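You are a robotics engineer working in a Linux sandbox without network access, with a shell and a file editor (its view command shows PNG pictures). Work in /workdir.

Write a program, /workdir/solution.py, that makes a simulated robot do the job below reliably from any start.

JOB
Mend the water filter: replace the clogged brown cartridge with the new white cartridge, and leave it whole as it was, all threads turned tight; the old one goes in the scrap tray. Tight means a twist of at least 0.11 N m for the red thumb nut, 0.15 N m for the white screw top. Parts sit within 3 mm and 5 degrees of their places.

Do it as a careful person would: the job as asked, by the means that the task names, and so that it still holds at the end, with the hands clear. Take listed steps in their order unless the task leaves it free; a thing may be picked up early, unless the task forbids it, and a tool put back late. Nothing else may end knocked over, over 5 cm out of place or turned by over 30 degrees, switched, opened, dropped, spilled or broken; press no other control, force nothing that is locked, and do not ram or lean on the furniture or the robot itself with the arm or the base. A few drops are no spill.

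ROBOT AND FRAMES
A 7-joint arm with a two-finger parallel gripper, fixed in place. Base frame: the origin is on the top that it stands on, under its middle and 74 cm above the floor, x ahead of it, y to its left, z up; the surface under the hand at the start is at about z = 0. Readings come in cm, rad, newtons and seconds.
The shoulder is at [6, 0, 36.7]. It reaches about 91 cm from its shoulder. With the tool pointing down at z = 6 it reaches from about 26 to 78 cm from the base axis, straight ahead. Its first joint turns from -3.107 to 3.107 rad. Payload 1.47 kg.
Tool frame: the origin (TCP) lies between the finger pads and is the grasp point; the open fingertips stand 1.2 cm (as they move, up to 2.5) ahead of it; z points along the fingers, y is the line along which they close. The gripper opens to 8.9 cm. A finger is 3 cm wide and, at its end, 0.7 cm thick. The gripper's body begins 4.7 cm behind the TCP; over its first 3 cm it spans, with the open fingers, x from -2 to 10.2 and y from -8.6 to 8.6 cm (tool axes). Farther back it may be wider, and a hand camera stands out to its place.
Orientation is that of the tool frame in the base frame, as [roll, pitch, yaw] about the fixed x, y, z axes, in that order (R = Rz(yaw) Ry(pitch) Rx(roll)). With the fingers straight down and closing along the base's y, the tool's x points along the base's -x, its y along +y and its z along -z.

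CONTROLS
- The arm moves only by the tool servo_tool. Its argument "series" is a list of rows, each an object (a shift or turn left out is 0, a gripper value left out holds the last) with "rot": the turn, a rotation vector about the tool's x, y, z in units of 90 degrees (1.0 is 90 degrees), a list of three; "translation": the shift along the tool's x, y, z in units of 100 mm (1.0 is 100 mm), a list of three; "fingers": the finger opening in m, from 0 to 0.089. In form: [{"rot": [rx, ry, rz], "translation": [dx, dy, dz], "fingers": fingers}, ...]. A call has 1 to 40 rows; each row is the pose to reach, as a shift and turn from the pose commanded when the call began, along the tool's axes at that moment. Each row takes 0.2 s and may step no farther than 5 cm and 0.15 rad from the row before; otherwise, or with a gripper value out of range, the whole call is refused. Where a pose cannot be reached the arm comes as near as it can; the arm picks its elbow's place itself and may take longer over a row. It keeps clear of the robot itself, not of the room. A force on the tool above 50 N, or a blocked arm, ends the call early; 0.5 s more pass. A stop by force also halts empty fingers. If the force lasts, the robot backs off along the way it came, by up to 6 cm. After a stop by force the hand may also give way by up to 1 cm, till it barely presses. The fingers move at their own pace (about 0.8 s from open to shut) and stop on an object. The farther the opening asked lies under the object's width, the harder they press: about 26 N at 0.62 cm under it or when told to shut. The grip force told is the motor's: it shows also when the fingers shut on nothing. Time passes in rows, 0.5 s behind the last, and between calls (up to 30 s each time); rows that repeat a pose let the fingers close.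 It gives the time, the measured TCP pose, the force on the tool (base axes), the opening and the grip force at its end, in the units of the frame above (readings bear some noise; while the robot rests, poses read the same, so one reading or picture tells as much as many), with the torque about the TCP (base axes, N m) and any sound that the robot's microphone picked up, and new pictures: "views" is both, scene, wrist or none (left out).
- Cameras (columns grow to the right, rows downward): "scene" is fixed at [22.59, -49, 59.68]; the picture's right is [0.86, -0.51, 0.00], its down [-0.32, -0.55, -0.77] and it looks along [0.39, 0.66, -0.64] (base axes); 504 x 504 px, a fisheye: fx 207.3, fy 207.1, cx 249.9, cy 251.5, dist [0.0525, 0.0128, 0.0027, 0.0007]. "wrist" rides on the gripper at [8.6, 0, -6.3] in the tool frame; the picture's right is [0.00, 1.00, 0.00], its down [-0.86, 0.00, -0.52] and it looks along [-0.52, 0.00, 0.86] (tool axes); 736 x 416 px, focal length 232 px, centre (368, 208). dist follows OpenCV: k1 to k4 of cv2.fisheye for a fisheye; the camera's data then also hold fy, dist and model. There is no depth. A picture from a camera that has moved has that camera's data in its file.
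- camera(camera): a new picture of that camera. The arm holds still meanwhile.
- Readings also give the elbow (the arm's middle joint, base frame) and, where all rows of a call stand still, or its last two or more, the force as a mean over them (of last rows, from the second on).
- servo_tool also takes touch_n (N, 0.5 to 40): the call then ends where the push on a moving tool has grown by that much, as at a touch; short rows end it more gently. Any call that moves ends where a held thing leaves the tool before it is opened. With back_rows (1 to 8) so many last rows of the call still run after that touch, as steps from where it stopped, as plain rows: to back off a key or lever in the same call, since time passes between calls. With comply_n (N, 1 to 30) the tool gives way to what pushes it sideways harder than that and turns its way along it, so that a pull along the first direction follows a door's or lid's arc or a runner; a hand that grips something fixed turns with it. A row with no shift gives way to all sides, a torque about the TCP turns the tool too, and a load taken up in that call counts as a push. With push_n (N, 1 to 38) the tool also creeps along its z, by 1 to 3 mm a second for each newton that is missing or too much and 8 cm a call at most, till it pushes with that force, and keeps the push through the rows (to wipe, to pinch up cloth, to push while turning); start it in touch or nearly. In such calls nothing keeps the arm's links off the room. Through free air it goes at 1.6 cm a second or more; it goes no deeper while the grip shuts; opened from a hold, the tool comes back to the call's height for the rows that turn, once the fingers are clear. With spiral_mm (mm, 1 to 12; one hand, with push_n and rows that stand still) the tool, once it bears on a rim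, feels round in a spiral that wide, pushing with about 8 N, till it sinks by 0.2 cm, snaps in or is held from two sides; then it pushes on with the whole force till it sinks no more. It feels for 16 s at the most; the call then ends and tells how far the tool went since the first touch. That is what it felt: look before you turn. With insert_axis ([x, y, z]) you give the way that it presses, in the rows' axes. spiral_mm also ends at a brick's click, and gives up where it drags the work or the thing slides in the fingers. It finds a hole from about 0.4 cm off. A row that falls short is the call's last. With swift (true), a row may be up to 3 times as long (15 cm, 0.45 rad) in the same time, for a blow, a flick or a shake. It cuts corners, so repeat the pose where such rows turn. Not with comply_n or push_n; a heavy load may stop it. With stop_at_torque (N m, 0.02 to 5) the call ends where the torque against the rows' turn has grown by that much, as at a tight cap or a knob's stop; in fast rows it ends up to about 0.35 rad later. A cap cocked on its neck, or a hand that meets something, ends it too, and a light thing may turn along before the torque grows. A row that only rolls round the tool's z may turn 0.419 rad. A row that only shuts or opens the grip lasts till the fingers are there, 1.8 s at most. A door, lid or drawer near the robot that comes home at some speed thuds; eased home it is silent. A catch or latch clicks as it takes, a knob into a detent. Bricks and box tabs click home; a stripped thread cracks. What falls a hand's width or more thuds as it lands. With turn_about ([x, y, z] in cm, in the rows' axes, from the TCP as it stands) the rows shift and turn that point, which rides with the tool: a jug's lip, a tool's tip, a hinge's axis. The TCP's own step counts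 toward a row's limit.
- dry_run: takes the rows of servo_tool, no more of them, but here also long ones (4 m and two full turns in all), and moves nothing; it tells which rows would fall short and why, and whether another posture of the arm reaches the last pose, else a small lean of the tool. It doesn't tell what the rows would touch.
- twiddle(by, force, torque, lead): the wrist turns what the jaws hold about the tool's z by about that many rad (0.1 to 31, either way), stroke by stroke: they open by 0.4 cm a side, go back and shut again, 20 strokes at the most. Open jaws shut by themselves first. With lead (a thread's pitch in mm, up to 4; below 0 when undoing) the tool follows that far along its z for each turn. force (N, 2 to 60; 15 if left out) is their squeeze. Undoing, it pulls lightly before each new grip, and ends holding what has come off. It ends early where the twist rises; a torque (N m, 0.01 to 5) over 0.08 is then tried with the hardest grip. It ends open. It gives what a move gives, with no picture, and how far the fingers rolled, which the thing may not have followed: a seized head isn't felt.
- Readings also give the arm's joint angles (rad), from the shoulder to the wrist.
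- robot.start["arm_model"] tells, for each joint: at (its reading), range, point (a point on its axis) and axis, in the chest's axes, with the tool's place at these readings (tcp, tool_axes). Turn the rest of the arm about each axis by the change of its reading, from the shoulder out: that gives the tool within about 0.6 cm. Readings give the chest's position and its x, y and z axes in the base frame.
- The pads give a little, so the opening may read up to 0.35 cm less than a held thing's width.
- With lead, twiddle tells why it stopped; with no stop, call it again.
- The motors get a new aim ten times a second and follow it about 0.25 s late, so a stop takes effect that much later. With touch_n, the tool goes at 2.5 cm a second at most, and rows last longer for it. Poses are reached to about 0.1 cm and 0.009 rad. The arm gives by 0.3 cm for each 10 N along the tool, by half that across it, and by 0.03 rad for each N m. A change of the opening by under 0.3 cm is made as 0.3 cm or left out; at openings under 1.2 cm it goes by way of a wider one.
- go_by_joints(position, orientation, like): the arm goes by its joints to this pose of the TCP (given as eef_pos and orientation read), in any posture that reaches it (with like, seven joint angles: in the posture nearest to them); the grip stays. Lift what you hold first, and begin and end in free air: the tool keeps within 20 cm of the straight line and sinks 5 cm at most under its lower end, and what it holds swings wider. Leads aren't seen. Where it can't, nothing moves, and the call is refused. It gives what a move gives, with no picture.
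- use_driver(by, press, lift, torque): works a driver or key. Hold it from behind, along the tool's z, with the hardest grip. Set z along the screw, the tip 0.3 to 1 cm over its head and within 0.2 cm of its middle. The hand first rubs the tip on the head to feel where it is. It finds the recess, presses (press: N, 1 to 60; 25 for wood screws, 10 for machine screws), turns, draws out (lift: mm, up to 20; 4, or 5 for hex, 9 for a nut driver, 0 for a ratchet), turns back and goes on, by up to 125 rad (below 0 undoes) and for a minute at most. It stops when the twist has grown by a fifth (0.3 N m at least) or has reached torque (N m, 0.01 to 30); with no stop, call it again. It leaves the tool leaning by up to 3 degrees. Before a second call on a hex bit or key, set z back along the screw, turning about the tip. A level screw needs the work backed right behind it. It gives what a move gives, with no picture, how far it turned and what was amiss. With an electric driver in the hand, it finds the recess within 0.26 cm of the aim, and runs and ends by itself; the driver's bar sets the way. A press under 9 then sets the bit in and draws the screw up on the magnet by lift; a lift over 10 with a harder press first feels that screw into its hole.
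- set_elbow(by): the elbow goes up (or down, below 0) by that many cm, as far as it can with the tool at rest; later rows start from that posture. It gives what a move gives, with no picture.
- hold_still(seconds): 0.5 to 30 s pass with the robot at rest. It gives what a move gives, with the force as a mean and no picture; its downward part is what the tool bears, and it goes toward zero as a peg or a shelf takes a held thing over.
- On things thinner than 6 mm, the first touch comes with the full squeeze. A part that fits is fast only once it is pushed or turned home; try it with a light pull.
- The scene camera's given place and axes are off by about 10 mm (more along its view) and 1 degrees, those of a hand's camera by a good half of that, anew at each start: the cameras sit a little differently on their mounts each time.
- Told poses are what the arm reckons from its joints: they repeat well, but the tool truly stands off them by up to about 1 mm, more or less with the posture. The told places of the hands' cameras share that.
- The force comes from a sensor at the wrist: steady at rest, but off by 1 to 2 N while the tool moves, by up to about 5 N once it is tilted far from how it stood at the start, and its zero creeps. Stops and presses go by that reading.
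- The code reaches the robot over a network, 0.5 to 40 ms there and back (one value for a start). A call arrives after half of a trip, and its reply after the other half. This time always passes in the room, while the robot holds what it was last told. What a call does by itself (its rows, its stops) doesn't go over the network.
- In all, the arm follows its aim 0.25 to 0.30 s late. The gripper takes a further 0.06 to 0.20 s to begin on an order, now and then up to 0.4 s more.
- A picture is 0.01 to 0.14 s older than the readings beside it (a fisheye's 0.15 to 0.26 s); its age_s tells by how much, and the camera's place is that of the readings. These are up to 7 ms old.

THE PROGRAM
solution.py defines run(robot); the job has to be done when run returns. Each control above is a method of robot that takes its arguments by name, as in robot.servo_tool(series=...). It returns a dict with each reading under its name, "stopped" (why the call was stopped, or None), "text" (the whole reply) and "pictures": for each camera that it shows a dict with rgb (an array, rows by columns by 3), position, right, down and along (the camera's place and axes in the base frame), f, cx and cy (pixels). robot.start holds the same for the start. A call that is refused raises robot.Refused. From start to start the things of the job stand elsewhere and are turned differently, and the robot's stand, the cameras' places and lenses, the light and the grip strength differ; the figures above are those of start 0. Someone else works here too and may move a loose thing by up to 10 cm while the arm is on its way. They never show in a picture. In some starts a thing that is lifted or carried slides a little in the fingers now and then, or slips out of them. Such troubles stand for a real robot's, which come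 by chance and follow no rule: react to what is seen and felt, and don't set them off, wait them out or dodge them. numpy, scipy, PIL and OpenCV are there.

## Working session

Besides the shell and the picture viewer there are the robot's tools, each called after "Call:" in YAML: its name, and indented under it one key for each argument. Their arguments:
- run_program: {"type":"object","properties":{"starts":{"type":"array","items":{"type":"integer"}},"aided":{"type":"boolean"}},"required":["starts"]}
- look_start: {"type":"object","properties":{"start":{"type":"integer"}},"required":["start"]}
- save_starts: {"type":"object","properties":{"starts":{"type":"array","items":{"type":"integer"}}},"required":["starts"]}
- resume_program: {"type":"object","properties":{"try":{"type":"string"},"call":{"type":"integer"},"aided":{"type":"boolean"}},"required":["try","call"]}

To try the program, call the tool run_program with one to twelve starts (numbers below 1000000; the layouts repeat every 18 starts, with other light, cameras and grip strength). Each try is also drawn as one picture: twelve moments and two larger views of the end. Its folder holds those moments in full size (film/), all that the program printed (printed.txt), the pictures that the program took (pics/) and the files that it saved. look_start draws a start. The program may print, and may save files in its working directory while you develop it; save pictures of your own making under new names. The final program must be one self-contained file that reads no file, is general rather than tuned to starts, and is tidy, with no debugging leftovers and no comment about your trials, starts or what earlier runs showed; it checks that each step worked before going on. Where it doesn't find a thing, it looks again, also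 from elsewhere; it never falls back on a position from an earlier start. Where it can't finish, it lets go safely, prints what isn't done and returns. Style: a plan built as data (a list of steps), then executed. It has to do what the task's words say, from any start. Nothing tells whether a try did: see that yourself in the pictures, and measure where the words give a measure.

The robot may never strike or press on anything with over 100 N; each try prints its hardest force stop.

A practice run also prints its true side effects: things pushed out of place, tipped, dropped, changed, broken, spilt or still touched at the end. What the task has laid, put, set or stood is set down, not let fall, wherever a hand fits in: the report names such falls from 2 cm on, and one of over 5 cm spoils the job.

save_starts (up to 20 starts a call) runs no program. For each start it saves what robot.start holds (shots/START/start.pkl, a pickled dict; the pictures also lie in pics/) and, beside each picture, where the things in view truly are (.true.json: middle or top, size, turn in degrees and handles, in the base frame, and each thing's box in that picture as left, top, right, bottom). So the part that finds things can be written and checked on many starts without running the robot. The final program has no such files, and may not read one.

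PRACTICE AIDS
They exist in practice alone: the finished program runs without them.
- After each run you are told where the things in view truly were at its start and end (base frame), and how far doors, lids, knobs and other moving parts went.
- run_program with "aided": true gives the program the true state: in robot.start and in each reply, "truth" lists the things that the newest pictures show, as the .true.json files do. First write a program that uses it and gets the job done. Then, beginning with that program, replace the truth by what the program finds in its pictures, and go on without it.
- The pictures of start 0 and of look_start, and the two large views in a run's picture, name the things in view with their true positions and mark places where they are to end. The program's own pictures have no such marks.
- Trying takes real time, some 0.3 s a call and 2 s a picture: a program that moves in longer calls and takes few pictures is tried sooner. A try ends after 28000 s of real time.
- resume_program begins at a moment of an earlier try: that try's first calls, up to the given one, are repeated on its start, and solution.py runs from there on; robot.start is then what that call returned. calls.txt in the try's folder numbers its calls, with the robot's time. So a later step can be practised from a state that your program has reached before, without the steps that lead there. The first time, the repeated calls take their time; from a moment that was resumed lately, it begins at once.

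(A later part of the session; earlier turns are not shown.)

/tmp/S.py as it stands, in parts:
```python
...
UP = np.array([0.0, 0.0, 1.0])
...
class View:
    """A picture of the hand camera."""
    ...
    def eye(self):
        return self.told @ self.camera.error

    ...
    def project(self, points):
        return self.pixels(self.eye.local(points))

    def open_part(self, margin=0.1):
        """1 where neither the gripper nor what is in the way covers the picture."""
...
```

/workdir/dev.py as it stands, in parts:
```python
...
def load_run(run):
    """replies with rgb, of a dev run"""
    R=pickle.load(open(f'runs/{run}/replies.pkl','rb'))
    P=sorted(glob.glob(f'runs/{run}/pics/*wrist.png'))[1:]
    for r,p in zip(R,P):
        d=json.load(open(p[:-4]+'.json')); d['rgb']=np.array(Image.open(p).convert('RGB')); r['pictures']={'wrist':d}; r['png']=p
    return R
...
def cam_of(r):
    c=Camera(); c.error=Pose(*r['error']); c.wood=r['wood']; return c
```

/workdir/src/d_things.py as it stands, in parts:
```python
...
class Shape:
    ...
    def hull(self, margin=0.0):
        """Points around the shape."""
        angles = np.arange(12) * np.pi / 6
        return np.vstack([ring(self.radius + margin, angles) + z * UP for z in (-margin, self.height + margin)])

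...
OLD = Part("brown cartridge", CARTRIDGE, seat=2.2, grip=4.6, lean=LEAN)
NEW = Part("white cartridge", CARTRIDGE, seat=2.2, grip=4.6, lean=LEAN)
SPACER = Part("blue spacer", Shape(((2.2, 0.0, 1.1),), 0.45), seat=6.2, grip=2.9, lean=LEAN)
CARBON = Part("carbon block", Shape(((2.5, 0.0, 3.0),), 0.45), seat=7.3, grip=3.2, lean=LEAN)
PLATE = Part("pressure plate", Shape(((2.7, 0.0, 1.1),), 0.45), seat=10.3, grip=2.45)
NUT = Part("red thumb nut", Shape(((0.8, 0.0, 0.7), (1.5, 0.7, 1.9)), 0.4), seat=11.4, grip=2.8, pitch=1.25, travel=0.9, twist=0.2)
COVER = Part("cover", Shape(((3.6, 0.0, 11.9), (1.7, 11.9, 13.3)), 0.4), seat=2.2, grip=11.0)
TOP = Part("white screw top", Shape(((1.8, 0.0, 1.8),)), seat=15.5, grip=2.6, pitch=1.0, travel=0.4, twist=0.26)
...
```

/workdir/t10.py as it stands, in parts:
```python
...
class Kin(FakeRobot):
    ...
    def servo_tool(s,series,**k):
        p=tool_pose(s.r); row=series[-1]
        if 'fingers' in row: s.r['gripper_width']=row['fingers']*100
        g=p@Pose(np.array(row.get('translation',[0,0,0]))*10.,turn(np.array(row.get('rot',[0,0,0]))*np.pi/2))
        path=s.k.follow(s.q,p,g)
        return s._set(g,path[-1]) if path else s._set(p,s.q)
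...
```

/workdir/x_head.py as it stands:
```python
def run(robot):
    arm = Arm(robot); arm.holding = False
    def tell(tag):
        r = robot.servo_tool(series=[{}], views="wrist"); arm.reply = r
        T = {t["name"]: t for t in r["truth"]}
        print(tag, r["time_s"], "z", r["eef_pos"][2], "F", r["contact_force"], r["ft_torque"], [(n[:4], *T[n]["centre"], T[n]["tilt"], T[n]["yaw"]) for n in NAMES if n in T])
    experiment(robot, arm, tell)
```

Call:
resume_program:
  try: "021_start6"
  call: 111
  aided: true

```text
start 6: the program ran to its end; ended at 654 s after 26 calls; force stops 0; side effects: filter plate is still touched; picture: runs/023_start6/film.png
truly, at the start (base frame, cm): water filter base middle [32.5, 31.3, 8.3], turned 124.0 degrees; new white cartridge middle [32.4, 6.4, 2.8], turned 16.0 degrees; carbon block middle [32.5, 31.3, 8.8], turned 124.0 degrees; pressure plate middle [32.5, 31.3, 10.8], turned 124.0 degrees; filter cover middle [32.5, 31.3, 8.9], turned 124.0 degrees; red thumb nut middle [32.5, 31.3, 12.3], turned 124.0 degrees; white screw top middle [32.5, 31.3, 16.4], turned 124.0 degrees; clogged brown cartridge middle [32.5, 31.3, 4.2], turned 124.0 degrees; filter scrap top [27.9, 59.4, 0.4], turned 108.0 degrees; scrap tray middle [27.9, 59.4, 1.5], turned 108.0 degrees; water filter leaflet middle [0.1, 43.5, 13.3], turned 110.0 degrees; cartridge board middle [27.9, 9.2, 0.4], turned 98.0 degrees
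truly, at the end (base frame, cm): water filter base middle [32.5, 31.3, 8.3], turned 124.0 degrees; new white cartridge middle [32.4, 6.4, 2.8], turned 16.0 degrees; blue spacer middle [32.6, 31.4, 6.8], turned 123.0 degrees; carbon block middle [32.5, 31.2, 8.8], turned 123.0 degrees; pressure plate middle [32.6, 31.2, 11.9], turned 124.0 degrees; filter cover middle [52.1, 15.0, 6.7], turned 141.0 degrees; red thumb nut middle [39.9, 47.2, 1.0], turned 142.0 degrees; white screw top middle [50.0, 30.9, 0.9], turned 125.0 degrees; clogged brown cartridge middle [32.6, 31.4, 4.2], turned 123.0 degrees; filter scrap top [27.9, 59.4, 0.4], turned 108.0 degrees; cartridge board middle [27.9, 9.2, 0.4], turned 98.0 degrees; scrap tray middle [27.9, 59.4, 1.5], turned 108.0 degrees; water filter leaflet middle [0.1, 43.5, 13.3], turned 110.0 degrees
up 482.4 z 13.78 F [0.1, -0.1, -0.5] [0.0, 0.05, -0.03] [('carb', 32.6, 31.2, 9.8, 0, 124.0)]
wait 485.6 z 13.78 F [0.0, -0.1, -0.5] [0.0, 0.05, -0.03] [('carb', 32.6, 31.2, 9.8, 0, 124.0)]
wait 490.9 z 13.78 F [0.1, -0.1, -0.5] [0.0, 0.06, -0.03] [('carb', 32.6, 31.2, 9.8, 0, 124.0)]
wait 498.2 z 13.78 F [0.2, -0.2, -0.4] [0.01, 0.06, -0.03] [('carb', 32.6, 31.2, 9.8, 0, 124.0)]
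wait 507.4 z 13.79 F [0.0, -0.1, -0.1] [0.0, 0.04, -0.03] [('carb', 32.5, 31.2, 8.8, 0, 123.0)]
wait 518.7 z 13.79 F [0.1, -0.1, 0.0] [0.0, 0.05, -0.03] [('carb', 32.5, 31.2, 8.8, 0, 123.0)]
wait 532.0 z 13.79 F [0.0, -0.1, 0.0] [0.0, 0.03, -0.03] [('carb', 32.5, 31.2, 8.8, 0, 123.0)]
wait 547.2 z 13.79 F [0.0, -0.1, 0.0] [0.0, 0.02, -0.03] [('carb', 32.5, 31.2, 8.8, 0, 123.0)]
wait 564.5 z 13.79 F [0.1, -0.1, 0.0] [-0.01, 0.04, -0.03] [('carb', 32.5, 31.2, 8.8, 0, 123.0)]
wait 583.8 z 13.79 F [0.1, -0.1, 0.1] [-0.02, 0.05, -0.04] [('carb', 32.5, 31.2, 8.8, 0, 123.0)]
wait 605.0 z 13.79 F [0.0, 0.0, 0.1] [-0.02, 0.04, -0.04] [('carb', 32.5, 31.2, 8.8, 0, 123.0)]
wait 628.3 z 13.79 F [0.2, 0.0, 0.0] [-0.02, 0.06, -0.04] [('carb', 32.5, 31.2, 8.8, 0, 123.0)]
wait 653.6 z 13.79 F [0.1, 0.0, 0.0] [-0.02, 0.06, -0.04] [('carb', 32.5, 31.2, 8.8, 0, 123.0)]
```

```bash
cd /workdir; awk '/put the brown/{f=1} f' runs/021_start9/log.txt | grep pic | head -3;  awk '/put the brown/{f=1} f' runs/021_start13/log.txt | grep pic | head -4; cat pv.py; cat t14.py
```

```text
   #192 pic40 t=620.3
   #199 pic41 t=640.9
   #201 pic42 t=643.5
   #185 pic38 t=609.7
   #193 pic39 t=631.1
   #196 pic40 t=635.7
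   #199 pic41 t=640.3
# pv.py cols scale crop(x0,y0,x1,y1|-) run:pic run:pic ...   (pic numbers as in log.txt)
import sys,glob,numpy as np,os
from PIL import Image,ImageDraw
cols=int(sys.argv[1]); sc=float(sys.argv[2]); crop=None if sys.argv[3]=='-' else tuple(map(int,sys.argv[3].split(',')))
ims=[]
for a in sys.argv[4:]:
    run,ns=a.split(':'); P=sorted(glob.glob(f'runs/{run}/pics/*wrist.png'))
    for n in ns.split(','):
        im=Image.open(P[int(n)]).convert('RGB')
        if crop: im=im.crop(crop)
        im=im.resize((int(im.width*sc),int(im.height*sc)),Image.LANCZOS); ImageDraw.Draw(im).text((3,3),f'{run}:{n}',fill=(255,255,0)); ims.append(im)
w,h=ims[0].size; S=Image.new('RGB',(w*cols,h*((len(ims)+cols-1)//cols)))
for i,im in enumerate(ims): S.paste(im,(i%cols*w,i//cols*h))
S.save('v/a.png')
from dev import *
ims=[]
for run in ('015_start1','015_start2','015_start5'):
    R=load_run(run)
    r=[r for r in R if r['step'].startswith('put the') and r['holding']][-1]
    v=View(r,cam_of(r)); T={t['name']:t for t in r['truth']}; c=np.array(T['scrap tray']['centre'])
    v.in_the_way=[v.tool.apply(OLD.grasp(0).inverse().apply(OLD.shape.hull(0.1)))]
    table=Table([v]); seen=table.count(None,[0.2,2.8]); orange=table.count('orange',[0.2,2.8])
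    for w in (1,2,4):
        layer=orange.min(-1)-w*(seen-orange).max(-1)
        score=table.round_mean(layer,0,6.5)
        print(run,w,round(float(score.max()),2),[p[:2]-c[:2] for p in table.peaks(score,0.2,9,1)])
    ims.append((v.rgb*255*(0.4+0.6*v.open_part()[...,None]))[::2,::2]); ims.append(v.colour('orange')[::2,::2]*255)
sheet(ims,4)
```

```bash
cd /workdir; python3 pv.py 2 0.7 - 021_start9:41,42 021_start13:39,40; cat dev.py
```

```text
# dev-only helpers: load sources and recorded pictures
import glob,json,pickle,numpy as np,cv2,sys,os
from PIL import Image, ImageDraw
np.set_printoptions(precision=3,suppress=True,linewidth=200)
src=''.join(open(f).read() for f in sorted(glob.glob('/workdir/src/*.py')))
open('/tmp/S.py','w').write(src); sys.path.insert(0,'/tmp')
import S
from S import *
MT=Pose(np.array([8.61,0,-6.39]),np.array([[0,1,0],[-0.8557,0,-0.5175],[-0.5175,0,0.8557]]).T)
def reply_of(png,w=8.88):
    d=json.load(open(png[:-4]+'.json')); d['rgb']=np.array(Image.open(png).convert('RGB'))
    cam=Pose(np.array(d['position']),np.column_stack([d['right'],d['down'],d['along']])); t=cam@MT.inverse()
    return {'pictures':{'wrist':d},'eef_pos':t.p,'orientation':Rotation.from_matrix(t.R).as_euler('xyz'),'gripper_width':w}
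def truth(s):
    T={}
    for f in glob.glob(f'shots/{s%18}/pics/*.true.json')+glob.glob(f'shots/{s%18+18}/pics/*.true.json'):
        for t in json.load(open(f))['things']: T.setdefault(t['name'],t)
    return T
def sheet(ims,cols,name='v/a.png'):
    ims=[np.asarray(i) for i in ims]; ims=[np.dstack([i]*3) if i.ndim==2 else i for i in ims]
    h=max(i.shape[0] for i in ims); w=max(i.shape[1] for i in ims)
    ims=[np.pad(i,((0,h-i.shape[0]),(0,w-i.shape[1]),(0,0))) for i in ims]
    while len(ims)%cols: ims.append(ims[0]*0)
    Image.fromarray(np.vstack([np.hstack(ims[i:i+cols]) for i in range(0,len(ims),cols)]).astype('u1')).save(name)
STARTS=(0,1,2,3,4,5,6,9,12,13,14,17)
if os.path.exists('v/a.png'): os.remove('v/a.png')
def load_run(run):
    """replies with rgb, of a dev run"""
    R=pickle.load(open(f'runs/{run}/replies.pkl','rb'))
    P=sorted(glob.glob(f'runs/{run}/pics/*wrist.png'))[1:]
    for r,p in zip(R,P):
        d=json.load(open(p[:-4]+'.json')); d['rgb']=np.array(Image.open(p).convert('RGB')); r['pictures']={'wrist':d}; r['png']=p
    return R
class FakeRobot:
    class Refused(Exception): pass
    def __init__(s,st): s.start=pickle.load(open(f'shots/{st%36}/start.pkl','rb'))
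def cam_of(r):
    c=Camera(); c.error=Pose(*r['error']); c.wood=r['wood']; return c
```

View /workdir/v/a.png

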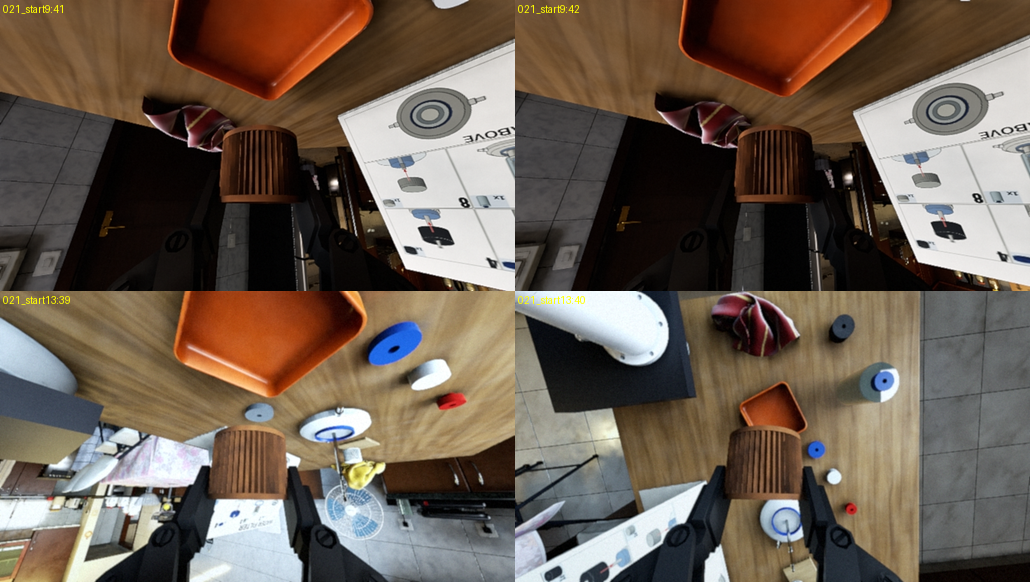

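```bash
cd /workdir; awk '/== take off the spacer/{f=1} f' runs/021_start0/log.txt | head -42 | sed 's/joints allow a turn.*\]//; s/  */ /g' | cut -c1-200
```

```text
== take off the spacer
 #154 servo t=587.9 p=[ 9.84 -33.03 10.25] F=[ 0.4 -0.1 0.4] w=6.6 g=0.0 
 #155 servo t=589.5 p=[ 9.83 -33.02 22.31] F=[0.5 0.1 0. ] w=6.6 g=0.1 
 #156 go_by t=590.6 p=[ 25.64 -40.64 24.53] F=[ 0.5 -0.1 0.2] w=6.6 g=0.0 q=[-1.49 0.01 0.13 2.38 0.93 0.84 1.1 ] 
 #157 servo t=591.4 p=[ 25.56 -40.61 21.5 ] F=[ 0.8 -0.2 0.6] w=6.6 g=0.1 
 approach [ 25.57 -40.62 9.1 ] head=3.14 [] cpu0.2
 #158 pic35 t=592.1
 find_base [ 25.72 -40.66 0. ] err=[ 0.02 -0.06 0. ] tilt=0 [0.83] cpu0.0
 #159 servo t=593.0 p=[ 25.55 -40.59 21.51] F=[0.5 0. 0.6] w=6.6 g=0.1 
 #160 servo t=598.5 p=[ 25.55 -40.66 9.14] F=[0.6 0.2 0.6] w=6.6 g=0.0 touch 
 #161 servo t=600.2 p=[ 25.55 -40.65 9.13] F=[0.7 0.4 0.7] w=4.35 g=17.4 
 #162 servo t=601.3 p=[ 25.62 -40.58 10.29] F=[ 0.5 -0.1 -0.3] w=4.35 g=18.0 touch 
 #163 pic36 t=602.0
 stays_behind brown cartridge False lift=1.18 true up=1.1 [] cpu0.0
 #164 servo t=602.9 p=[ 25.57 -40.42 10.23] F=[-0.8 2.2 -1. ] w=4.35 g=17.6 
 #165 servo t=603.7 p=[ 25.52 -40.84 10.36] F=[-0.3 0.6 2.2] w=4.35 g=17.3 
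 #166 servo t=604.5 p=[ 25.52 -40.62 10.29] F=[ 0.4 0.1 -0.2] w=4.35 g=17.7 
 #167 pic37 t=605.2
 stays_behind brown cartridge False lift=1.17 true up=1.1 [] cpu0.0
 #168 servo t=606.1 p=[ 25.6 -40.44 10.32] F=[-0.5 1. 0. ] w=4.35 g=17.7 
 #169 servo t=607.0 p=[ 25.6 -40.86 10.26] F=[0.6 0.1 0.1] w=4.35 g=17.6 
 #170 servo t=607.8 p=[ 25.51 -40.65 10.35] F=[0.6 0. 0. ] w=4.35 g=17.5 
 #171 pic38 t=608.6
 stays_behind brown cartridge True lift=1.26 true up=0.0 [] cpu0.0
 #172 servo t=613.6 p=[ 25.55 -40.63 21.46] F=[ 0.5 -0.1 0. ] w=4.35 g=17.5 touch 
 #173 go_by t=616.7 p=[35.98 -3.36 20.9 ] F=[ 0.8 -0.4 -0.3] w=4.35 g=17.4 q=[-0.57 -0.25 0.06 2.74 0.82 0.99 0.79] 
 #174 servo t=618.8 p=[35.99 -3.21 8.96] F=[ 0.9 -0.3 -0.2] w=4.35 g=17.3 
 approach [35.92 -3.24 2.9 ] head=-1.88 [] cpu0.4
 #175 pic39 t=619.6
 find_hold blue spacer dev=[ 0.13 0.01 -0.07] pitch=-0.0 was=[0. 0. 0.] -0.0 mytilt=0.0 err=[ 0.03 0. -0.06] tilt=2 [0.94, 0.92, 0.94, 0.94] cpu0.2
 #176 servo t=620.6 p=[36.07 -3.14 9.04] F=[ 0.9 -0.2 -0.3] w=4.35 g=16.6 
 #177 servo t=623.3 p=[36.04 -3.04 3.7 ] F=[ 1.1 -0.5 -0.2] w=4.35 g=17.5 touch 
 #178 servo t=625.5 p=[36.07 -3.06 2.96] F=[ 1. -0.5 0.1] w=4.35 g=17.3 touch stopped in row 8: the force on the tool changed by as much as was asked; the commanded pose now lies on the row's line, as
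 lower [36.07 -2.97 0. ] exp=0.00 -> -0.011445547091619712 [] cpu0.0
 #179 servo t=626.6 p=[36.07 -3.06 2.95] F=[ 1. -0.5 -0.1] w=6.55 g=0.1 
 #180 servo t=627.9 p=[36. -3.05 9.93] F=[ 1. -0.6 -0.2] w=6.55 g=0.0 
== put the brown cartridge in the scrap tray
 #181 servo t=628.9 p=[36. -3.05 9.92] F=[ 0.8 -0.4 -0.2] w=7.15 g=0.0 
 #182 servo t=630.4 p=[36.01 -3.08 15.96] F=[ 1.2 -0.5 -0.4] w=7.15 g=0.0 
 #183 go_by t=632.9 p=[ 25.62 -40.54 23.17] F=[0.6 0.1 0.3] w=7.15 g=0.0 q=[-1.38 0.04 0.02 2.39 0.97 0.83 1.05] 
 approach [ 25.57 -40.62 6.8 ] head=3.14 [] cpu0.4
 #184 pic40 t=634.5
```

```bash
cd /workdir; awk '/== fit the cover/{f=1} f' runs/021_start5/log.txt | head -75 | sed 's/joints allow a turn.*\]//; s/  */ /g' | cut -c1-200
```

```text
== fit the cover
 #334 servo t=1006.4 p=[ 30.76 -39.49 21.4 ] F=[ 0.2 -0.1 -0.5] w=8.86 g=0.1 
 #335 go_by t=1009.2 p=[ -1.98 -48.85 24.55] F=[ 0.1 -0.1 -0.6] w=8.86 g=0.0 q=[-1.5 0.18 -0.24 2.07 0.06 0.9 -0.21] 
 approach [ -1.99 -48.83 24.57] head=-1.57 [] cpu0.3
 #336 pic59 t=1010.0
 sight cover True [ -1.97 -45.14 6.65] mytilt=0.0 err=[-0.07 -0.04 -0.05] tilt=0 [0.96] cpu0.4
 #337 go_by t=1012.5 p=[ -2.07 -47.21 21.16] F=[ 0. 0. -0.6] w=8.86 g=0.1 q=[-1.55 0.19 -0.19 2.16 0.05 0.79 -0.99] 
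 #338 go_by t=1014.1 p=[ -2. -45.14 17.99] F=[-0.1 -0.2 -0.6] w=8.86 g=0.1 q=[-1.62 0.19 -0.13 2.27 0.04 0.68 -1.78] 
 approach [ -1.97 -45.14 11. ] head=0.00 [] cpu0.1
 #339 servo t=1017.4 p=[ -1.99 -45.17 11.01] F=[ 0.1 -0.1 -0.3] w=8.86 g=0.1 touch 
 #340 servo t=1019.2 p=[ -1.99 -45.17 11.01] F=[ 0.1 -0.2 -0.4] w=7.21 g=16.6 
 #341 servo t=1020.0 p=[ -1.98 -45.11 11.57] F=[ 0.1 -0.2 -1.8] w=7.21 g=17.0 
 #342 servo t=1021.7 p=[ -2. -45.18 18.03] F=[ 0.1 0. -0.5] w=6.54 g=0.2 stopped in row 5: the held thing left the tool; the commanded pose is now the measured one
!! TROUBLE the part slipped out of the fingers
 #343 servo t=1022.9 p=[ -2. -45.18 18.03] F=[ 0. -0.2 -0.5] w=8.86 g=0.1 
 #344 servo t=1024.2 p=[ -1.98 -45.18 29.62] F=[-0.2 0.1 -0.7] w=8.86 g=0.1 
 #345 go_by t=1025.6 p=[ 30.9 -39.57 29.61] F=[-0.3 -0.2 -0.5] w=8.86 g=0.0 q=[-1.14 0.03 0.13 2.1 -0.01 1.01 -1.95] 
 approach [ 30.83 -39.58 13.2 ] head=0.94 [] cpu0.1
 #346 pic60 t=1026.3
 find_base [ 30.84 -39.61 0. ] err=[-0.06 -0.11 0. ] tilt=0 [0.96] cpu0.0
 #347 servo t=1027.1 p=[ 30.82 -39.6 29.61] F=[-0.1 -0.1 -0.6] w=8.86 g=0.0 
 height_on_rod cover None seat=2.2 true=(array([ -1.9, -45.2, 6.7]), 0) [0.43, 0.31, 0.37] cpu0.1
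 #348 servo t=1027.9 p=[ 30.82 -39.6 29.61] F=[-0.1 -0.1 -0.6] w=8.86 g=0.0 
 #349 go_by t=1029.6 p=[ 17.03 -45.41 30.73] F=[ 0.2 0.1 -0.3] w=8.86 g=0.0 q=[-1.29 -0.12 -0.06 2.29 0.07 0.78 -1.15] 
 #350 go_by t=1031.2 p=[ 1.42 -45.92 32. ] F=[-0.3 -0.3 -0.2] w=8.86 g=0.0 q=[-1.62 -0.25 -0.08 2.47 0.15 0.54 -0.36] 
 approach [ 1.49 -45.89 32. ] head=-1.45 [] cpu0.1
 #351 pic61 t=1031.9
 #352 go_by t=1034.0 p=[ -1.29 -44.64 30.9 ] F=[ 0.1 0.1 -0.4] w=8.86 g=0.0 q=[-1.65 -0.06 -0.15 2.17 0.18 1. -1.49] 
 #353 go_by t=1036.0 p=[ -3.19 -41.8 32.03] F=[ 0. -0.2 -0.6] w=8.86 g=0.1 q=[-1.87 0.13 -0.04 1.88 0.22 1.47 -2.63] 
 approach [ -3.12 -41.81 32. ] head=0.65 [] cpu0.1
 #354 pic62 t=1036.7
 #355 go_by t=1038.6 p=[ -4.92 -41.46 31.07] F=[ 0.3 -0.1 -0.5] w=8.86 g=0.0 q=[-1.77 0.04 -0.09 2.02 0.07 1.28 -1.69] 
 #356 go_by t=1040.3 p=[ -6.03 -41.79 30.91] F=[ 0.1 -0.2 -0.6] w=8.86 g=0.1 q=[-1.72 -0.05 -0.09 2.15 -0.11 1.11 -0.75] 
 #357 go_by t=1042.1 p=[ -6.14 -42.38 31.33] F=[ 0. -0.5 -0.5] w=8.86 g=0.1 q=[-1.72 -0.15 -0.04 2.29 -0.27 0.92 0.18] 
 #358 go_by t=1043.9 p=[ -4.84 -43.06 32.02] F=[ 0. 0. -0.6] w=8.86 g=0.0 q=[-1.77 -0.25 0.06 2.42 -0.42 0.74 1.11] 
 approach [ -4.81 -43.04 32. ] head=-2.55 [] cpu0.1
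 #359 pic63 t=1044.6
 #360 go_by t=1046.8 p=[ -4.28 -42.42 24.55] F=[ 0. -0.2 -0.5] w=8.86 g=0.0 q=[-1.81 0. 0. 2.29 0. 0.85 2.28] 
 approach [ -4.27 -42.48 24.57] head=2.20 [] cpu0.2
 #361 pic64 t=1047.6
 #362 go_by t=1049.7 p=[ -3.89 -45.82 24.7 ] F=[ 0.1 -0.3 -0.4] w=8.86 g=0.0 q=[-1.77 0.1 -0.01 2.17 -0. 0.88 1.2 ] 
 #363 go_by t=1051.6 p=[ -3.29 -49.2 24.61] F=[ 0. 0. -0.6] w=8.86 g=0.2 q=[-1.79 0.19 0.03 2.05 -0.01 0.9 0.13] 
 approach [ -3.25 -49.13 24.57] head=-1.88 [] cpu0.2
 #364 pic65 t=1052.3
 examine cover True [ -1.93 -45.19 6.65] mytilt=0.1 err=[-0.03 0.01 -0.05] tilt=0 [0.94, 0.94, 0.8, 0.93, 0.67] cpu0.6
 #365 go_by t=1054.3 p=[ -1.89 -45.2 17.99] F=[ 0.1 -0.1 -0.5] w=8.86 g=0.1 q=[-1.81 0.2 0.07 2.27 -0.02 0.69 -0.39] 
 approach [ -1.93 -45.19 11. ] head=-1.34 [] cpu0.1
 #366 servo t=1057.6 p=[ -1.97 -45.22 10.99] F=[ 0.2 -0.2 -0.3] w=8.86 g=0.1 touch 
 #367 servo t=1059.3 p=[ -1.96 -45.21 10.98] F=[ 0.3 0. -0.2] w=7.17 g=16.8 
 #368 servo t=1060.0 p=[ -1.94 -45.13 11.57] F=[ 0.2 -0.1 -1.6] w=7.17 g=16.3 
 #369 servo t=1061.5 p=[ -1.94 -45.21 18.04] F=[ 0. 0.1 -1.7] w=7.17 g=16.4 
 #370 servo t=1063.4 p=[ -1.91 -45.18 30.02] F=[ 0.1 0. -1.7] w=7.17 g=16.3 
 #371 go_by t=1065.3 p=[ 30.89 -39.63 32.61] F=[-0.1 -0.1 -1.7] w=7.17 g=16.3 q=[-1.3 0. 0.29 2.04 0. 1.1 -0.38] 
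 #372 servo t=1066.2 p=[ 30.83 -39.61 29.66] F=[-0.1 0. -1.6] w=7.17 g=17.0 
 approach [ 30.85 -39.61 13.18] head=-0.63 [] cpu0.5
 #373 pic66 t=1066.9
 find_hold cover dev=[0.03 0. 0.04] pitch=-0.2 was=[0.03 0. 0.02] -0.2 mytilt=0.2 err=[-0.06 -0.08 -0. ] tilt=0 [0.86, 0.86, 0.56, 0.58] cpu0.4
 find_base [ 30.83 -39.59 0. ] err=[-0.07 -0.09 0. ] tilt=0 [0.99] cpu0.0
 #374 servo t=1068.1 p=[ 30.85 -39.6 29.59] F=[ 0. -0.1 -1.7] w=7.17 g=16.6 
 #375 servo t=1075.0 p=[ 30.85 -39.6 13.87] F=[ 0.3 -0.3 -1.3] w=7.17 g=17.0 touch 
 #376 servo t=1077.0 p=[ 30.88 -39.59 13.18] F=[ 0.4 -0.4 -0.5] w=7.17 g=16.8 touch stopped in row 7: the force on the tool changed by as much as was asked; the commanded pose now lies on the row's li
 lower [ 30.83 -39.59 0. ] exp=2.20 -> 2.216544524525247 [] cpu0.0
 #377 servo t=1078.1 p=[ 30.88 -39.59 13.17] F=[ 0.2 0. -0.5] w=8.89 g=0.1 
 #378 servo t=1079.8 p=[ 30.93 -39.52 29.55] F=[ 0. 0. -0.6] w=8.89 g=0.1 
 #379 pic67 t=1080.5
 height_on_rod cover 1.9927183672175819 seat=2.2 true=(array([ 30.9, -39.5, 8.9]), 0) [0.95, 0.95, 0.95] cpu0.0
== screw the top tight
 #380 servo t=1081.7 p=[ 30.9 -39.6 29.54] F=[ 0.1 -0.1 -0.7] w=5.81 g=0.1 
 #381 go_by t=1083.7 p=[ 13.27 -47.12 10.2 ] F=[ 0.3 0.3 -0.6] w=5.81 g=0.1 q=[-1.49 0.43 0.07 2.21 -0.07 0.5 -1.37] 
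 approach [ 13.32 -47.14 10.17] head=0.00 [] cpu0.1
 #382 pic68 t=1084.4
 sight white screw top True [ 14.04 -47.06 0.9 ] mytilt=0.0 err=[-0.06 -0.06 0. ] tilt=0 [0.89] cpu0.1
 #383 go_by t=1086.5 p=[ 14.01 -47.05 9.61] F=[ 0.1 -0.2 -0.5] w=5.81 g=0.1 q=[-1.27 0.44 -0.12 2.22 0.1 0.48 -0.53] 
 approach [ 14.04 -47.06 2.6 ] head=-0.94 [] cpu0.4
 #384 servo t=1089.8 p=[ 14.08 -47.08 2.66] F=[-0.1 -0.2 -0.2] w=5.81 g=0.0 touch 
```

```bash
cd /workdir; awk '/== fit the spacer/{f=1} f' runs/021_start0/log.txt | head -30 | sed 's/joints allow a turn.*\]//; s/  */ /g' | cut -c1-200; grep -h "heard" runs/02[01]_*/log.txt | sed 's/joints allow a turn.*\]//; s/  */ /g' | cut -c1-160 | head
```

```text
== fit the spacer
 #221 servo t=706.8 p=[ 25.91 -40.41 23.22] F=[0.3 0.7 1.1] w=6.65 g=0.2 
 #222 servo t=708.5 p=[ 25.84 -40.35 29.34] F=[0.5 0.8 0.6] w=6.65 g=0.1 
 #223 go_by t=710.5 p=[37.07 -1.48 29.05] F=[0.7 0.1 0.6] w=6.65 g=0.0 q=[ 0.16 -0.34 -0.05 2.48 -0.25 1.22 -0.71] 
 #224 servo t=712.3 p=[37.12 -1.49 11.08] F=[0.6 0.4 0.8] w=6.65 g=0.1 
 approach [37.12 -1.53 11.07] head=0.94 [] cpu0.7
 #225 pic45 t=713.1
 sight blue spacer True [36.27 -2.82 0.55] mytilt=0.0 err=[ 0.17 0.08 -0.05] tilt=0 [0.82] cpu0.8
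 #226 go_by t=714.7 p=[39.94 -0.17 8.42] F=[0.7 0.4 1. ] w=6.65 g=0.0 q=[ 0.19 0.51 -0.03 2.17 -0.3 1.09 -0.24] 
 approach [36.47 -2.67 2.9 ] head=0.63 [] cpu0.1
 #227 servo t=718.0 p=[36.44 -2.69 2.92] F=[0.8 0.4 1.4] w=6.65 g=0.0 touch 
 #228 servo t=719.2 p=[36.42 -2.67 2.89] F=[0.6 0.4 0.9] w=3.85 g=0.0 
 #229 servo t=720.6 p=[36.42 -2.67 2.89] F=[0.5 0.4 1.3] w=6.65 g=0.0 
 #230 servo t=721.8 p=[39.96 -0.07 8.42] F=[0.5 0.5 0.8] w=6.65 g=0.1 
!! TROUBLE the blue spacer was not gripped
 #231 servo t=722.5 p=[39.95 -0.11 8.39] F=[0.5 0.3 0.8] w=6.65 g=0.0 
 #232 servo t=724.1 p=[39.9 -0.1 21.58] F=[0.6 0.2 1.1] w=6.65 g=0.1 
 #233 servo t=724.9 p=[39.89 -0.12 21.55] F=[0.6 0.3 1.1] w=6.65 g=0.0 
 #234 go_by t=726.9 p=[37.92 -2.25 11.09] F=[0.5 0.4 0.8] w=6.65 g=0.0 q=[ 0.07 0.17 -0.09 2.54 -0.12 0.72 -0.23] 
 approach [37.92 -2.27 11.07] head=0.31 [] cpu0.4
 #235 pic46 t=727.7
 sight blue spacer False true=(array([44.3, 0.5, 0.6]), 0) [0.1] cpu0.4
 #236 go_by t=729.5 p=[40.27 -3.27 20.91] F=[0.9 0. 0.6] w=6.65 g=0.0 q=[-0.04 -0.12 -0.13 2.52 0.16 0.89 -0.98] 
 #237 go_by t=731.1 p=[41.35 -3.08 32.03] F=[ 0.9 -0.4 -0.2] w=6.65 g=0.0 q=[-0.34 -0.41 0.03 2.5 0.47 1.08 -1.75] 
 approach [41.41 -3.1 32. ] head=1.21 [] cpu0.1
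 #238 pic47 t=731.9
 #239 go_by t=733.7 p=[34.56 -4.42 32.01] F=[ 1.1 -0.6 0.2] w=6.65 g=0.0 q=[-0.2 -0.32 -0.1 2.37 0.17 1.44 -2.65] 
 approach [34.62 -4.38 32. ] head=2.31 [] cpu0.1
 #240 pic48 t=734.5
 #241 go_by t=736.7 p=[35.27 -5.17 31.28] F=[0.7 0. 0.7] w=6.65 g=0.2 q=[-0.12 -0.31 -0.09 2.37 0.03 1.4 -1.45] 
 #126 go_by t=497.3 p=[48.04 41.02 20.41] F=[-0.2 -0.2 -0.5] w=5.4 g=16.8 q=[ 0.92 0.53 -0.18 1.69 0.11 0.93 -0.56] heard: thud
 #127 servo t=498.8 p=[47.95 41.06 8.45] F=[ 0.5 0.1 -0.1] w=5.4 g=16.4 heard: thud, thud
```

```bash
cd /workdir; grep -n -A60 "== screw the thumb nut tight" runs/021_start0/log.txt | grep -E "twidd|==" | sed 's/joints allow a turn.*\]//; s/  */ /g' | cut -c1-330;  grep -n -A60 "== screw the top tight" runs/021_start0/log.txt | grep -E "twidd|==" | sed 's/joints allow a turn.*\]//; s/  */ /g' | cut -c1-330
```

```text
458:== screw the thumb nut tight
488- #349 twidd t=943.8 p=[ 25.75 -40.63 14.89] F=[0.6 0.2 1. ] w=4.47 g=0.1 q=[-0.45 0.32 -0.66 2.29 0.32 0.63 1.17] fingers rolled: 12.566 strokes: 5
492- #352 twidd t=996.9 p=[ 25.74 -40.62 14.63] F=[0.6 0.2 0.9] w=4.47 g=0.0 q=[-0.4 0.34 -0.71 2.29 0.37 0.64 1.14] fingers rolled: 12.566 strokes: 6
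496- #355 twidd t=1048.9 p=[ 25.76 -40.59 14.32] F=[0.6 0.2 1.1] w=4.47 g=0.1 q=[-0.38 0.36 -0.72 2.29 0.4 0.64 1.12] fingers rolled: 12.566 strokes: 6
500- #358 twidd t=1062.6 p=[ 25.7 -40.6 14.26] F=[0.4 0.2 1.2] w=4.47 g=0.0 q=[-0.33 0.37 -0.77 2.3 0.45 0.62 1.37] fingers rolled: 0.175 strokes: 2 stopped: the twist at the wrist rose to the torque asked for
504- #361 twidd t=1076.2 p=[ 25.77 -40.57 14.25] F=[0.5 0.1 0.9] w=4.47 g=0.0 q=[-0.33 0.37 -0.78 2.3 0.46 0.62 1.41] fingers rolled: 0.017 strokes: 2 stopped: the twist at the wrist rose to the torque asked for
508-== fit the cover
536:== screw the top tight
575- #410 twidd t=1196.4 p=[ 25.7 -40.58 18.2 ] F=[0.4 0.4 0.9] w=5.2 g=0.0 q=[-0.64 0.19 -0.49 2.3 0.17 0.68 1.58] fingers rolled: 12.566 strokes: 5
579- #413 twidd t=1251.0 p=[ 25.81 -40.56 17.91] F=[0.6 0.3 1.2] w=5.2 g=0.1 q=[-0.3 0.26 -0.82 2.29 0.29 0.7 1.5 ] fingers rolled: 12.566 strokes: 6
583- #416 twidd t=1265.0 p=[ 25.87 -40.51 18.08] F=[0.6 0.6 0.9] w=5.2 g=0.1 q=[-0.27 0.26 -0.85 2.29 0.3 0.7 1.67] fingers rolled: 0.175 strokes: 2 stopped: the twist at the wrist rose to the torque asked for
587- #419 twidd t=1278.5 p=[ 25.8 -40.47 18.05] F=[0.4 0.1 1.1] w=5.2 g=0.1 q=[-0.27 0.26 -0.85 2.29 0.3 0.7 1.69] fingers rolled: 0.017 strokes: 2 stopped: the twist at the wrist rose to the torque asked for
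591-== lift the hand clear
```

```bash
cd /workdir; cat > x6.py <<'E'
NAMES = ("white screw top", "red thumb nut", "water filter base")
def experiment(robot, arm, tell):
    tell("start")
    r = robot.servo_tool(series=[{"fingers": 0.015}]); r = robot.servo_tool(series=[{}] * 3)
    t0 = r["ft_torque"][2]; out = []
    for k in range(14):
        r = robot.servo_tool(series=[{"rot": [0, 0, -0.012 / (np.pi / 2)]}] * 2); out.append(round(r["ft_torque"][2] - t0, 3))
    print("undo", r["gripper_force"], out); tell("undone"); out = []
    for k in range(24):
        r = robot.servo_tool(series=[{"rot": [0, 0, 0.012 / (np.pi / 2)]}] * 2); out.append(round(r["ft_torque"][2] - t0, 3))
    print("do up", out); tell("end")
E
cat src/*.py x_head.py x6.py > solution.py
```

```text
(no output)
```

Call:
resume_program:
  try: "021_start0"
  call: 419
  aided: true

```text
start 0: the program ran to its end; ended at 1321 s after 43 calls; force stops 0; side effects: filter knob is still touched; picture: runs/024_start0/film.png
truly, at the start (base frame, cm): water filter base middle [25.7, -40.6, 8.3], turned -84.0 degrees; new white cartridge middle [22.5, -14.0, 2.8], turned -95.0 degrees; blue spacer middle [25.7, -40.6, 6.7], turned -84.0 degrees; carbon block middle [25.7, -40.6, 8.8], turned -84.0 degrees; pressure plate middle [25.7, -40.6, 10.8], turned -84.0 degrees; filter cover middle [25.7, -40.6, 8.9], turned -84.0 degrees; red thumb nut middle [25.7, -40.6, 12.3], turned -84.0 degrees; white screw top middle [25.7, -40.6, 16.4], turned -84.0 degrees; clogged brown cartridge middle [25.7, -40.6, 4.2], turned -84.0 degrees; filter scrap top [25.1, -65.1, 0.4], turned -119.0 degrees; scrap tray middle [25.1, -65.1, 1.5], turned -119.0 degrees; cartridge board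 middle [23.4, -14.8, 0.4], turned -90.0 degrees
truly, at the end (base frame, cm): water filter base middle [25.6, -40.4, 8.3], turned -87.0 degrees; new white cartridge middle [25.6, -40.5, 4.2], turned -52.0 degrees; carbon block middle [25.7, -40.5, 8.8], turned -159.0 degrees; pressure plate middle [25.7, -40.4, 10.8], turned -141.0 degrees; filter cover middle [25.5, -40.5, 8.9], turned -89.0 degrees; red thumb nut middle [25.6, -40.4, 12.3], turned 106.0 degrees; white screw top middle [25.6, -40.4, 16.4], turned -13.0 degrees; clogged brown cartridge middle [25.8, -64.7, 2.4], turned -98.0 degrees; filter scrap top [25.1, -65.1, 0.4], turned -119.0 degrees; water filter leaflet middle [49.3, -31.3, 13.3], turned -101.0 degrees; scrap tray middle [25.1, -65.1, 1.5], turned -119.0 degrees; cartridge board middle [23.4, -14.8, 0.4], turned -90.0 degrees
start 1279.3 z 18.04 F [0.3, 0.2, 0.9] [-0.04, 0.05, -0.02] [('whit', 25.6, -40.4, 16.4, 0, -10.0), ('red ', 25.6, -40.4, 12.3, 0, 107.0), ('wate', 25.6, -40.4, 8.3, 0, -86.0)]
undo 25.9 [-0.2, -0.21, -0.22, -0.25, -0.17, -0.24, -0.14, -0.19, -0.13, -0.18, -0.14, -0.16, -0.11, -0.15]
undone 1296.0 z 18.03 F [0.0, 2.3, 2.3] [-0.16, 0.16, -0.23] [('whit', 25.6, -40.4, 16.4, 0, -1.0), ('red ', 25.6, -40.4, 12.3, 0, 108.0), ('wate', 25.6, -40.4, 8.3, 0, -85.0)]
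do up [-0.03, 0.25, 0.26, 0.31, 0.29, 0.27, 0.34, 0.39, 0.25, 0.18, 0.4, 0.38, 0.23, 0.39, 0.25, 0.3, 0.31, 0.42, 0.31, 0.32, 0.24, 0.34, 0.43, 0.36]
end 1321.0 z 18.03 F [-1.8, 3.4, 1.0] [0.2, 0.12, 0.18] [('whit', 25.6, -40.4, 16.4, 0, -13.0), ('red ', 25.6, -40.4, 12.3, 0, 106.0), ('wate', 25.6, -40.4, 8.3, 0, -87.0)]
```

```bash
cd /workdir; tail -5 solution.py; ls runs | tail -3
```

```text
        r = robot.servo_tool(series=[{"rot": [0, 0, -0.012 / (np.pi / 2)]}] * 2); out.append(round(r["ft_torque"][2] - t0, 3))
    print("undo", r["gripper_force"], out); tell("undone"); out = []
    for k in range(24):
        r = robot.servo_tool(series=[{"rot": [0, 0, 0.012 / (np.pi / 2)]}] * 2); out.append(round(r["ft_torque"][2] - t0, 3))
    print("do up", out); tell("end")
022_start6
023_start6
024_start0
```

Call:
resume_program:
  try: "021_start0"
  call: 361
  aided: true

```text
start 0: the program ran to its end; ended at 1118 s after 43 calls; force stops 0; side effects: filter nut is still touched; picture: runs/025_start0/film.png
truly, at the start (base frame, cm): water filter base middle [25.7, -40.6, 8.3], turned -84.0 degrees; new white cartridge middle [22.5, -14.0, 2.8], turned -95.0 degrees; blue spacer middle [25.7, -40.6, 6.7], turned -84.0 degrees; carbon block middle [25.7, -40.6, 8.8], turned -84.0 degrees; pressure plate middle [25.7, -40.6, 10.8], turned -84.0 degrees; filter cover middle [25.7, -40.6, 8.9], turned -84.0 degrees; red thumb nut middle [25.7, -40.6, 12.3], turned -84.0 degrees; white screw top middle [25.7, -40.6, 16.4], turned -84.0 degrees; clogged brown cartridge middle [25.7, -40.6, 4.2], turned -84.0 degrees; filter scrap top [25.1, -65.1, 0.4], turned -119.0 degrees; scrap tray middle [25.1, -65.1, 1.5], turned -119.0 degrees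; cartridge board middle [23.4, -14.8, 0.4], turned -90.0 degrees
truly, at the end (base frame, cm): water filter base middle [25.7, -40.5, 8.3], turned -84.0 degrees; new white cartridge middle [25.7, -40.7, 4.2], turned -48.0 degrees; blue spacer middle [25.8, -40.5, 6.7], turned -80.0 degrees; carbon block middle [25.7, -40.7, 8.8], turned -155.0 degrees; pressure plate middle [25.7, -40.6, 10.8], turned -138.0 degrees; filter cover middle [-2.0, -45.0, 6.7], turned -120.0 degrees; red thumb nut middle [25.7, -40.5, 12.3], turned 110.0 degrees; white screw top middle [13.9, -53.0, 0.9], turned -13.0 degrees; clogged brown cartridge middle [25.8, -64.7, 2.4], turned -98.0 degrees; filter scrap top [25.1, -65.1, 0.4], turned -119.0 degrees; water filter leaflet middle [49.3, -31.3, 13.3], turned -101.0 degrees; scrap tray middle [25.1, -65.1, 1.5], turned -119.0 degrees; cartridge board middle [23.4, -14.8, 0.4], turned -90.0 degrees
start 1076.9 z 14.23 F [0.6, 0.0, 1.1] [-0.01, 0.09, 0.0] [('whit', 13.9, -53.0, 0.9, 0, -13.0), ('red ', 25.7, -40.5, 12.3, 0, 110.0), ('wate', 25.7, -40.5, 8.3, 0, -84.0)]
undo 25.9 [0.02, -0.07, -0.03, -0.07, 0.06, 0.1, 0.06, -0.04, -0.03, 0.0, -0.02, -0.01, 0.02, 0.08]
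undone 1093.7 z 14.23 F [0.5, -0.9, 0.7] [-0.16, -0.02, -0.07] [('whit', 13.9, -53.0, 0.9, 0, -13.0), ('red ', 25.7, -40.5, 12.3, 0, 119.0), ('wate', 25.7, -40.5, 8.3, 0, -84.0)]
do up [0.22, 0.19, 0.19, 0.22, 0.19, 0.25, 0.23, 0.18, 0.27, 0.28, 0.22, 0.27, 0.19, 0.29, 0.25, 0.26, 0.27, 0.23, 0.24, 0.22, 0.26, 0.16, 0.22, 0.22]
end 1117.8 z 14.2 F [1.3, -1.6, 0.8] [0.05, 0.01, 0.08] [('whit', 13.9, -53.0, 0.9, 0, -13.0), ('red ', 25.7, -40.5, 12.3, 0, 110.0), ('wate', 25.7, -40.5, 8.3, 0, -84.0)]
```

```bash
cd /workdir; cat > x6.py <<'E'
NAMES = ("red thumb nut",)
def experiment(robot, arm, tell):
    def yaw(r): return [t["yaw"] for t in r["truth"] if t["name"] == NAMES[0]]
    r = robot.servo_tool(series=[{}] * 3, views="wrist"); print("open", r["ft_torque"], yaw(r))
    r = robot.servo_tool(series=[{"fingers": 0.015}]); r = robot.servo_tool(series=[{}] * 3, views="wrist"); print("shut", r["ft_torque"], yaw(r))
    for sign, n in ((1, 5), (-1, 9), (1, 12)):
        out = []
        for k in range(n):
            r = robot.servo_tool(series=[{"rot": [0, 0, sign * 0.04 / (np.pi / 2)]}], views="wrist"); out.append((r["ft_torque"][2], *yaw(r)))
        print(sign, out)
E
cat src/*.py x_head.py x6.py > solution.py; grep -n -A16 "== unscrew the thumb nut" runs/021_start0/log.txt | sed 's/joints allow a turn.*\]//; s/  */ /g' | cut -c1-200
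```

```text
118:== unscrew the thumb nut
119- #86 servo t=286.1 p=[ -1.97 -45.1 18. ] F=[ 0.5 -0.2 0.1] w=5.2 g=0.0 
120- #87 servo t=287.1 p=[ -1.95 -45.05 21.02] F=[ 0.5 -0.2 0. ] w=5.2 g=0.1 
121- #88 go_by t=289.4 p=[ 25.91 -40.61 21.38] F=[ 0.4 -0.5 0.2] w=5.2 g=0.0 q=[-0.99 0.1 -0.13 2.27 0.02 0.77 -1.75] 
122- approach [ 25.87 -40.62 14.2 ] head=0.63 [] cpu0.1
123- #89 pic22 t=290.1
124- find_base [ 25.82 -40.62 0. ] err=[ 0.12 -0.02 0. ] tilt=0 [0.94] cpu0.0
125- #90 servo t=291.0 p=[ 25.87 -40.63 21.38] F=[ 0.6 -0.6 0.2] w=5.2 g=0.0 
126- #91 servo t=294.4 p=[ 25.8 -40.62 14.19] F=[ 0.3 -0.4 0.4] w=5.2 g=0.1 touch 
127- #92 twidd t=355.0 p=[ 25.73 -40.61 14.55] F=[ 0.4 -0.1 0.2] w=4.47 g=0.0 q=[-0.92 0.26 -0.19 2.32 0.07 0.57 -1.79] fingers rolled: -12.566 strokes: 5
128- #93 pic23 t=355.8
129- find_base [ 25.81 -40.62 0. ] err=[ 0.11 -0.02 0. ] tilt=0 [0.89] cpu0.0
130- #94 servo t=356.6 p=[ 25.79 -40.69 14.57] F=[0.2 0.1 0.3] w=4.47 g=0.0 
131- #95 twidd t=416.9 p=[ 25.69 -40.61 14.81] F=[ 0.4 -0.1 0.2] w=4.47 g=0.1 q=[-0.89 0.25 -0.22 2.31 0.07 0.58 -1.78] fingers rolled: -12.566 strokes: 5
132- #96 pic24 t=417.6
133- find_base [ 25.81 -40.62 0. ] err=[ 0.11 -0.02 0. ] tilt=0 [0.88] cpu0.0
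134- #97 servo t=418.5 p=[ 25.83 -40.58 14.79] F=[ 0.6 -0.2 0.4] w=4.47 g=0.1 
```

Call:
resume_program:
  try: "021_start0"
  call: 361
  aided: true

```text
start 0: the program ran to its end; ended at 1100 s after 29 calls; force stops 0; side effects: filter nut is still touched; picture: runs/026_start0/film.png
truly, at the start (base frame, cm): water filter base middle [25.7, -40.6, 8.3], turned -84.0 degrees; new white cartridge middle [22.5, -14.0, 2.8], turned -95.0 degrees; blue spacer middle [25.7, -40.6, 6.7], turned -84.0 degrees; carbon block middle [25.7, -40.6, 8.8], turned -84.0 degrees; pressure plate middle [25.7, -40.6, 10.8], turned -84.0 degrees; filter cover middle [25.7, -40.6, 8.9], turned -84.0 degrees; red thumb nut middle [25.7, -40.6, 12.3], turned -84.0 degrees; white screw top middle [25.7, -40.6, 16.4], turned -84.0 degrees; clogged brown cartridge middle [25.7, -40.6, 4.2], turned -84.0 degrees; filter scrap top [25.1, -65.1, 0.4], turned -119.0 degrees; scrap tray middle [25.1, -65.1, 1.5], turned -119.0 degrees; cartridge board middle [23.4, -14.8, 0.4], turned -90.0 degrees
truly, at the end (base frame, cm): water filter base middle [25.7, -40.5, 8.3], turned -84.0 degrees; new white cartridge middle [25.7, -40.7, 4.2], turned -48.0 degrees; blue spacer middle [25.8, -40.5, 6.7], turned -80.0 degrees; carbon block middle [25.7, -40.7, 8.8], turned -155.0 degrees; pressure plate middle [25.7, -40.6, 10.8], turned -138.0 degrees; filter cover middle [-2.0, -45.0, 6.7], turned -120.0 degrees; red thumb nut middle [25.7, -40.5, 12.3], turned 102.0 degrees; white screw top middle [13.9, -53.0, 0.9], turned -13.0 degrees; clogged brown cartridge middle [25.8, -64.7, 2.4], turned -98.0 degrees; filter scrap top [25.1, -65.1, 0.4], turned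 -119.0 degrees; water filter leaflet middle [49.3, -31.3, 13.3], turned -101.0 degrees; scrap tray middle [25.1, -65.1, 1.5], turned -119.0 degrees; cartridge board middle [23.4, -14.8, 0.4], turned -90.0 degrees
open [-0.03, 0.07, 0.0] [110.0]
shut [0.01, 0.0, 0.01] [110.0]
1 [(0.21, 109.0), (0.2, 109.0), (0.15, 108.0), (0.13, 108.0), (0.23, 107.0)]
-1 [(-0.12, 109.0), (-0.16, 111.0), (-0.09, 114.0), (-0.12, 116.0), (-0.03, 118.0), (-0.1, 120.0), (-0.08, 123.0), (-0.08, 125.0), (-0.05, 128.0)]
1 [(0.07, 126.0), (0.08, 123.0), (0.08, 121.0), (0.08, 119.0), (0.08, 117.0), (0.16, 115.0), (0.13, 112.0), (0.21, 110.0), (0.18, 108.0), (0.27, 106.0), (0.25, 104.0), (0.32, 102.0)]
```

```bash
cd /workdir; cat > t15.py <<'E'
from dev import *
N={OLD:"clogged brown cartridge",NEW:"new white cartridge",COVER:"filter cover"}
for run in sorted(os.listdir('runs')):
    if not run.startswith('021'): continue
    R=load_run(run); out={}
    for r in R:
        if r['holding'] or not r['step'].startswith(('fit','screw the')): continue
        v=View(r,cam_of(r)); T={t['name']:t for t in r['truth']}
        for part in (NEW,SPACER,CARBON,PLATE,NUT,COVER,TOP):
            t=T.get(N.get(part,part.name))
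            if not t or t['centre'][2]>part.shape.height/2+1.2: continue
            c=np.array(t['centre'])
            if np.linalg.norm(v.eye.p-c)>30: continue
            pts=c+0.7*(part.shape.hull()-part.shape.height/2*UP)
            m=np.zeros(v.rgb.shape[:2],np.float32); cv2.fillConvexPoly(m,cv2.convexHull(np.round(v.project(pts)).astype(np.int32)),1)
            m*=v.open_part()
            if m.sum()>200: out.setdefault(part.name,[]).append(np.median(v.hsv[m>0],0))
    print(run,np.round(R[-1]['wood'],2),{k[:7]:np.round(np.median(x,0),2).tolist() for k,x in out.items()})
E
python3 t15.py | sed 's/\([0-9]\.[0-9][0-9]\)[0-9]*/\1/g'
```

```text
021_start0 [31.58  0.49] {'white c': [199.42, 0.01, 0.88], 'blue sp': [223.30, 0.87, 0.62], 'carbon ': [217.88, 0.23, 0.10], 'white s': [204.49, 0.03, 0.95], 'pressur': [212.27, 0.14, 0.81], 'red thu': [180.03, 0.68, 0.82], 'cover': [201.86, 0.18, 0.63]}
021_start13 [36.12  0.39] {}
021_start17 [30.89  0.44] {'white c': [214.74, 0.07, 0.94], 'blue sp': [219.02, 0.82, 0.95], 'carbon ': [219.17, 0.28, 0.34], 'cover': [203.28, 0.25, 0.72], 'pressur': [213.94, 0.23, 0.75], 'red thu': [0.37, 0.81, 0.83], 'white s': [199.11, 0.00, 1.0]}
021_start2 [32.81  0.54] {'white c': [80.98, 0.01, 0.92], 'carbon ': [204.97, 0.12, 0.33], 'cover': [154.52, 0.10, 0.62], 'blue sp': [220.14, 0.85, 0.76], 'pressur': [201.05, 0.05, 0.88], 'white s': [114.33, 0.0, 1.0], 'red thu': [1.19, 0.47, 1.0]}
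021_start3 [33.09  0.5 ] {'white c': [194.89, 0.03, 0.74], 'carbon ': [212.85, 0.25, 0.25], 'blue sp': [216.27, 0.54, 0.88], 'pressur': [209.03, 0.20, 0.73], 'cover': [167.74, 0.18, 0.49], 'white s': [183.41, 0.01, 0.95], 'red thu': [1.50, 0.87, 0.68]}
021_start5 [34.88  0.57] {'white c': [94.98, 0.05, 0.64], 'blue sp': [219.13, 0.82, 0.70], 'carbon ': [192.05, 0.14, 0.20], 'pressur': [192.80, 0.15, 0.46], 'white s': [145.66, 0.03, 0.92], 'red thu': [2.68, 0.87, 0.76], 'cover': [190.10, 0.17, 0.80]}
021_start6 [37.64  0.42] {'white c': [193.82, 0.07, 0.92]}
021_start9 [29.63  0.53] {}
```

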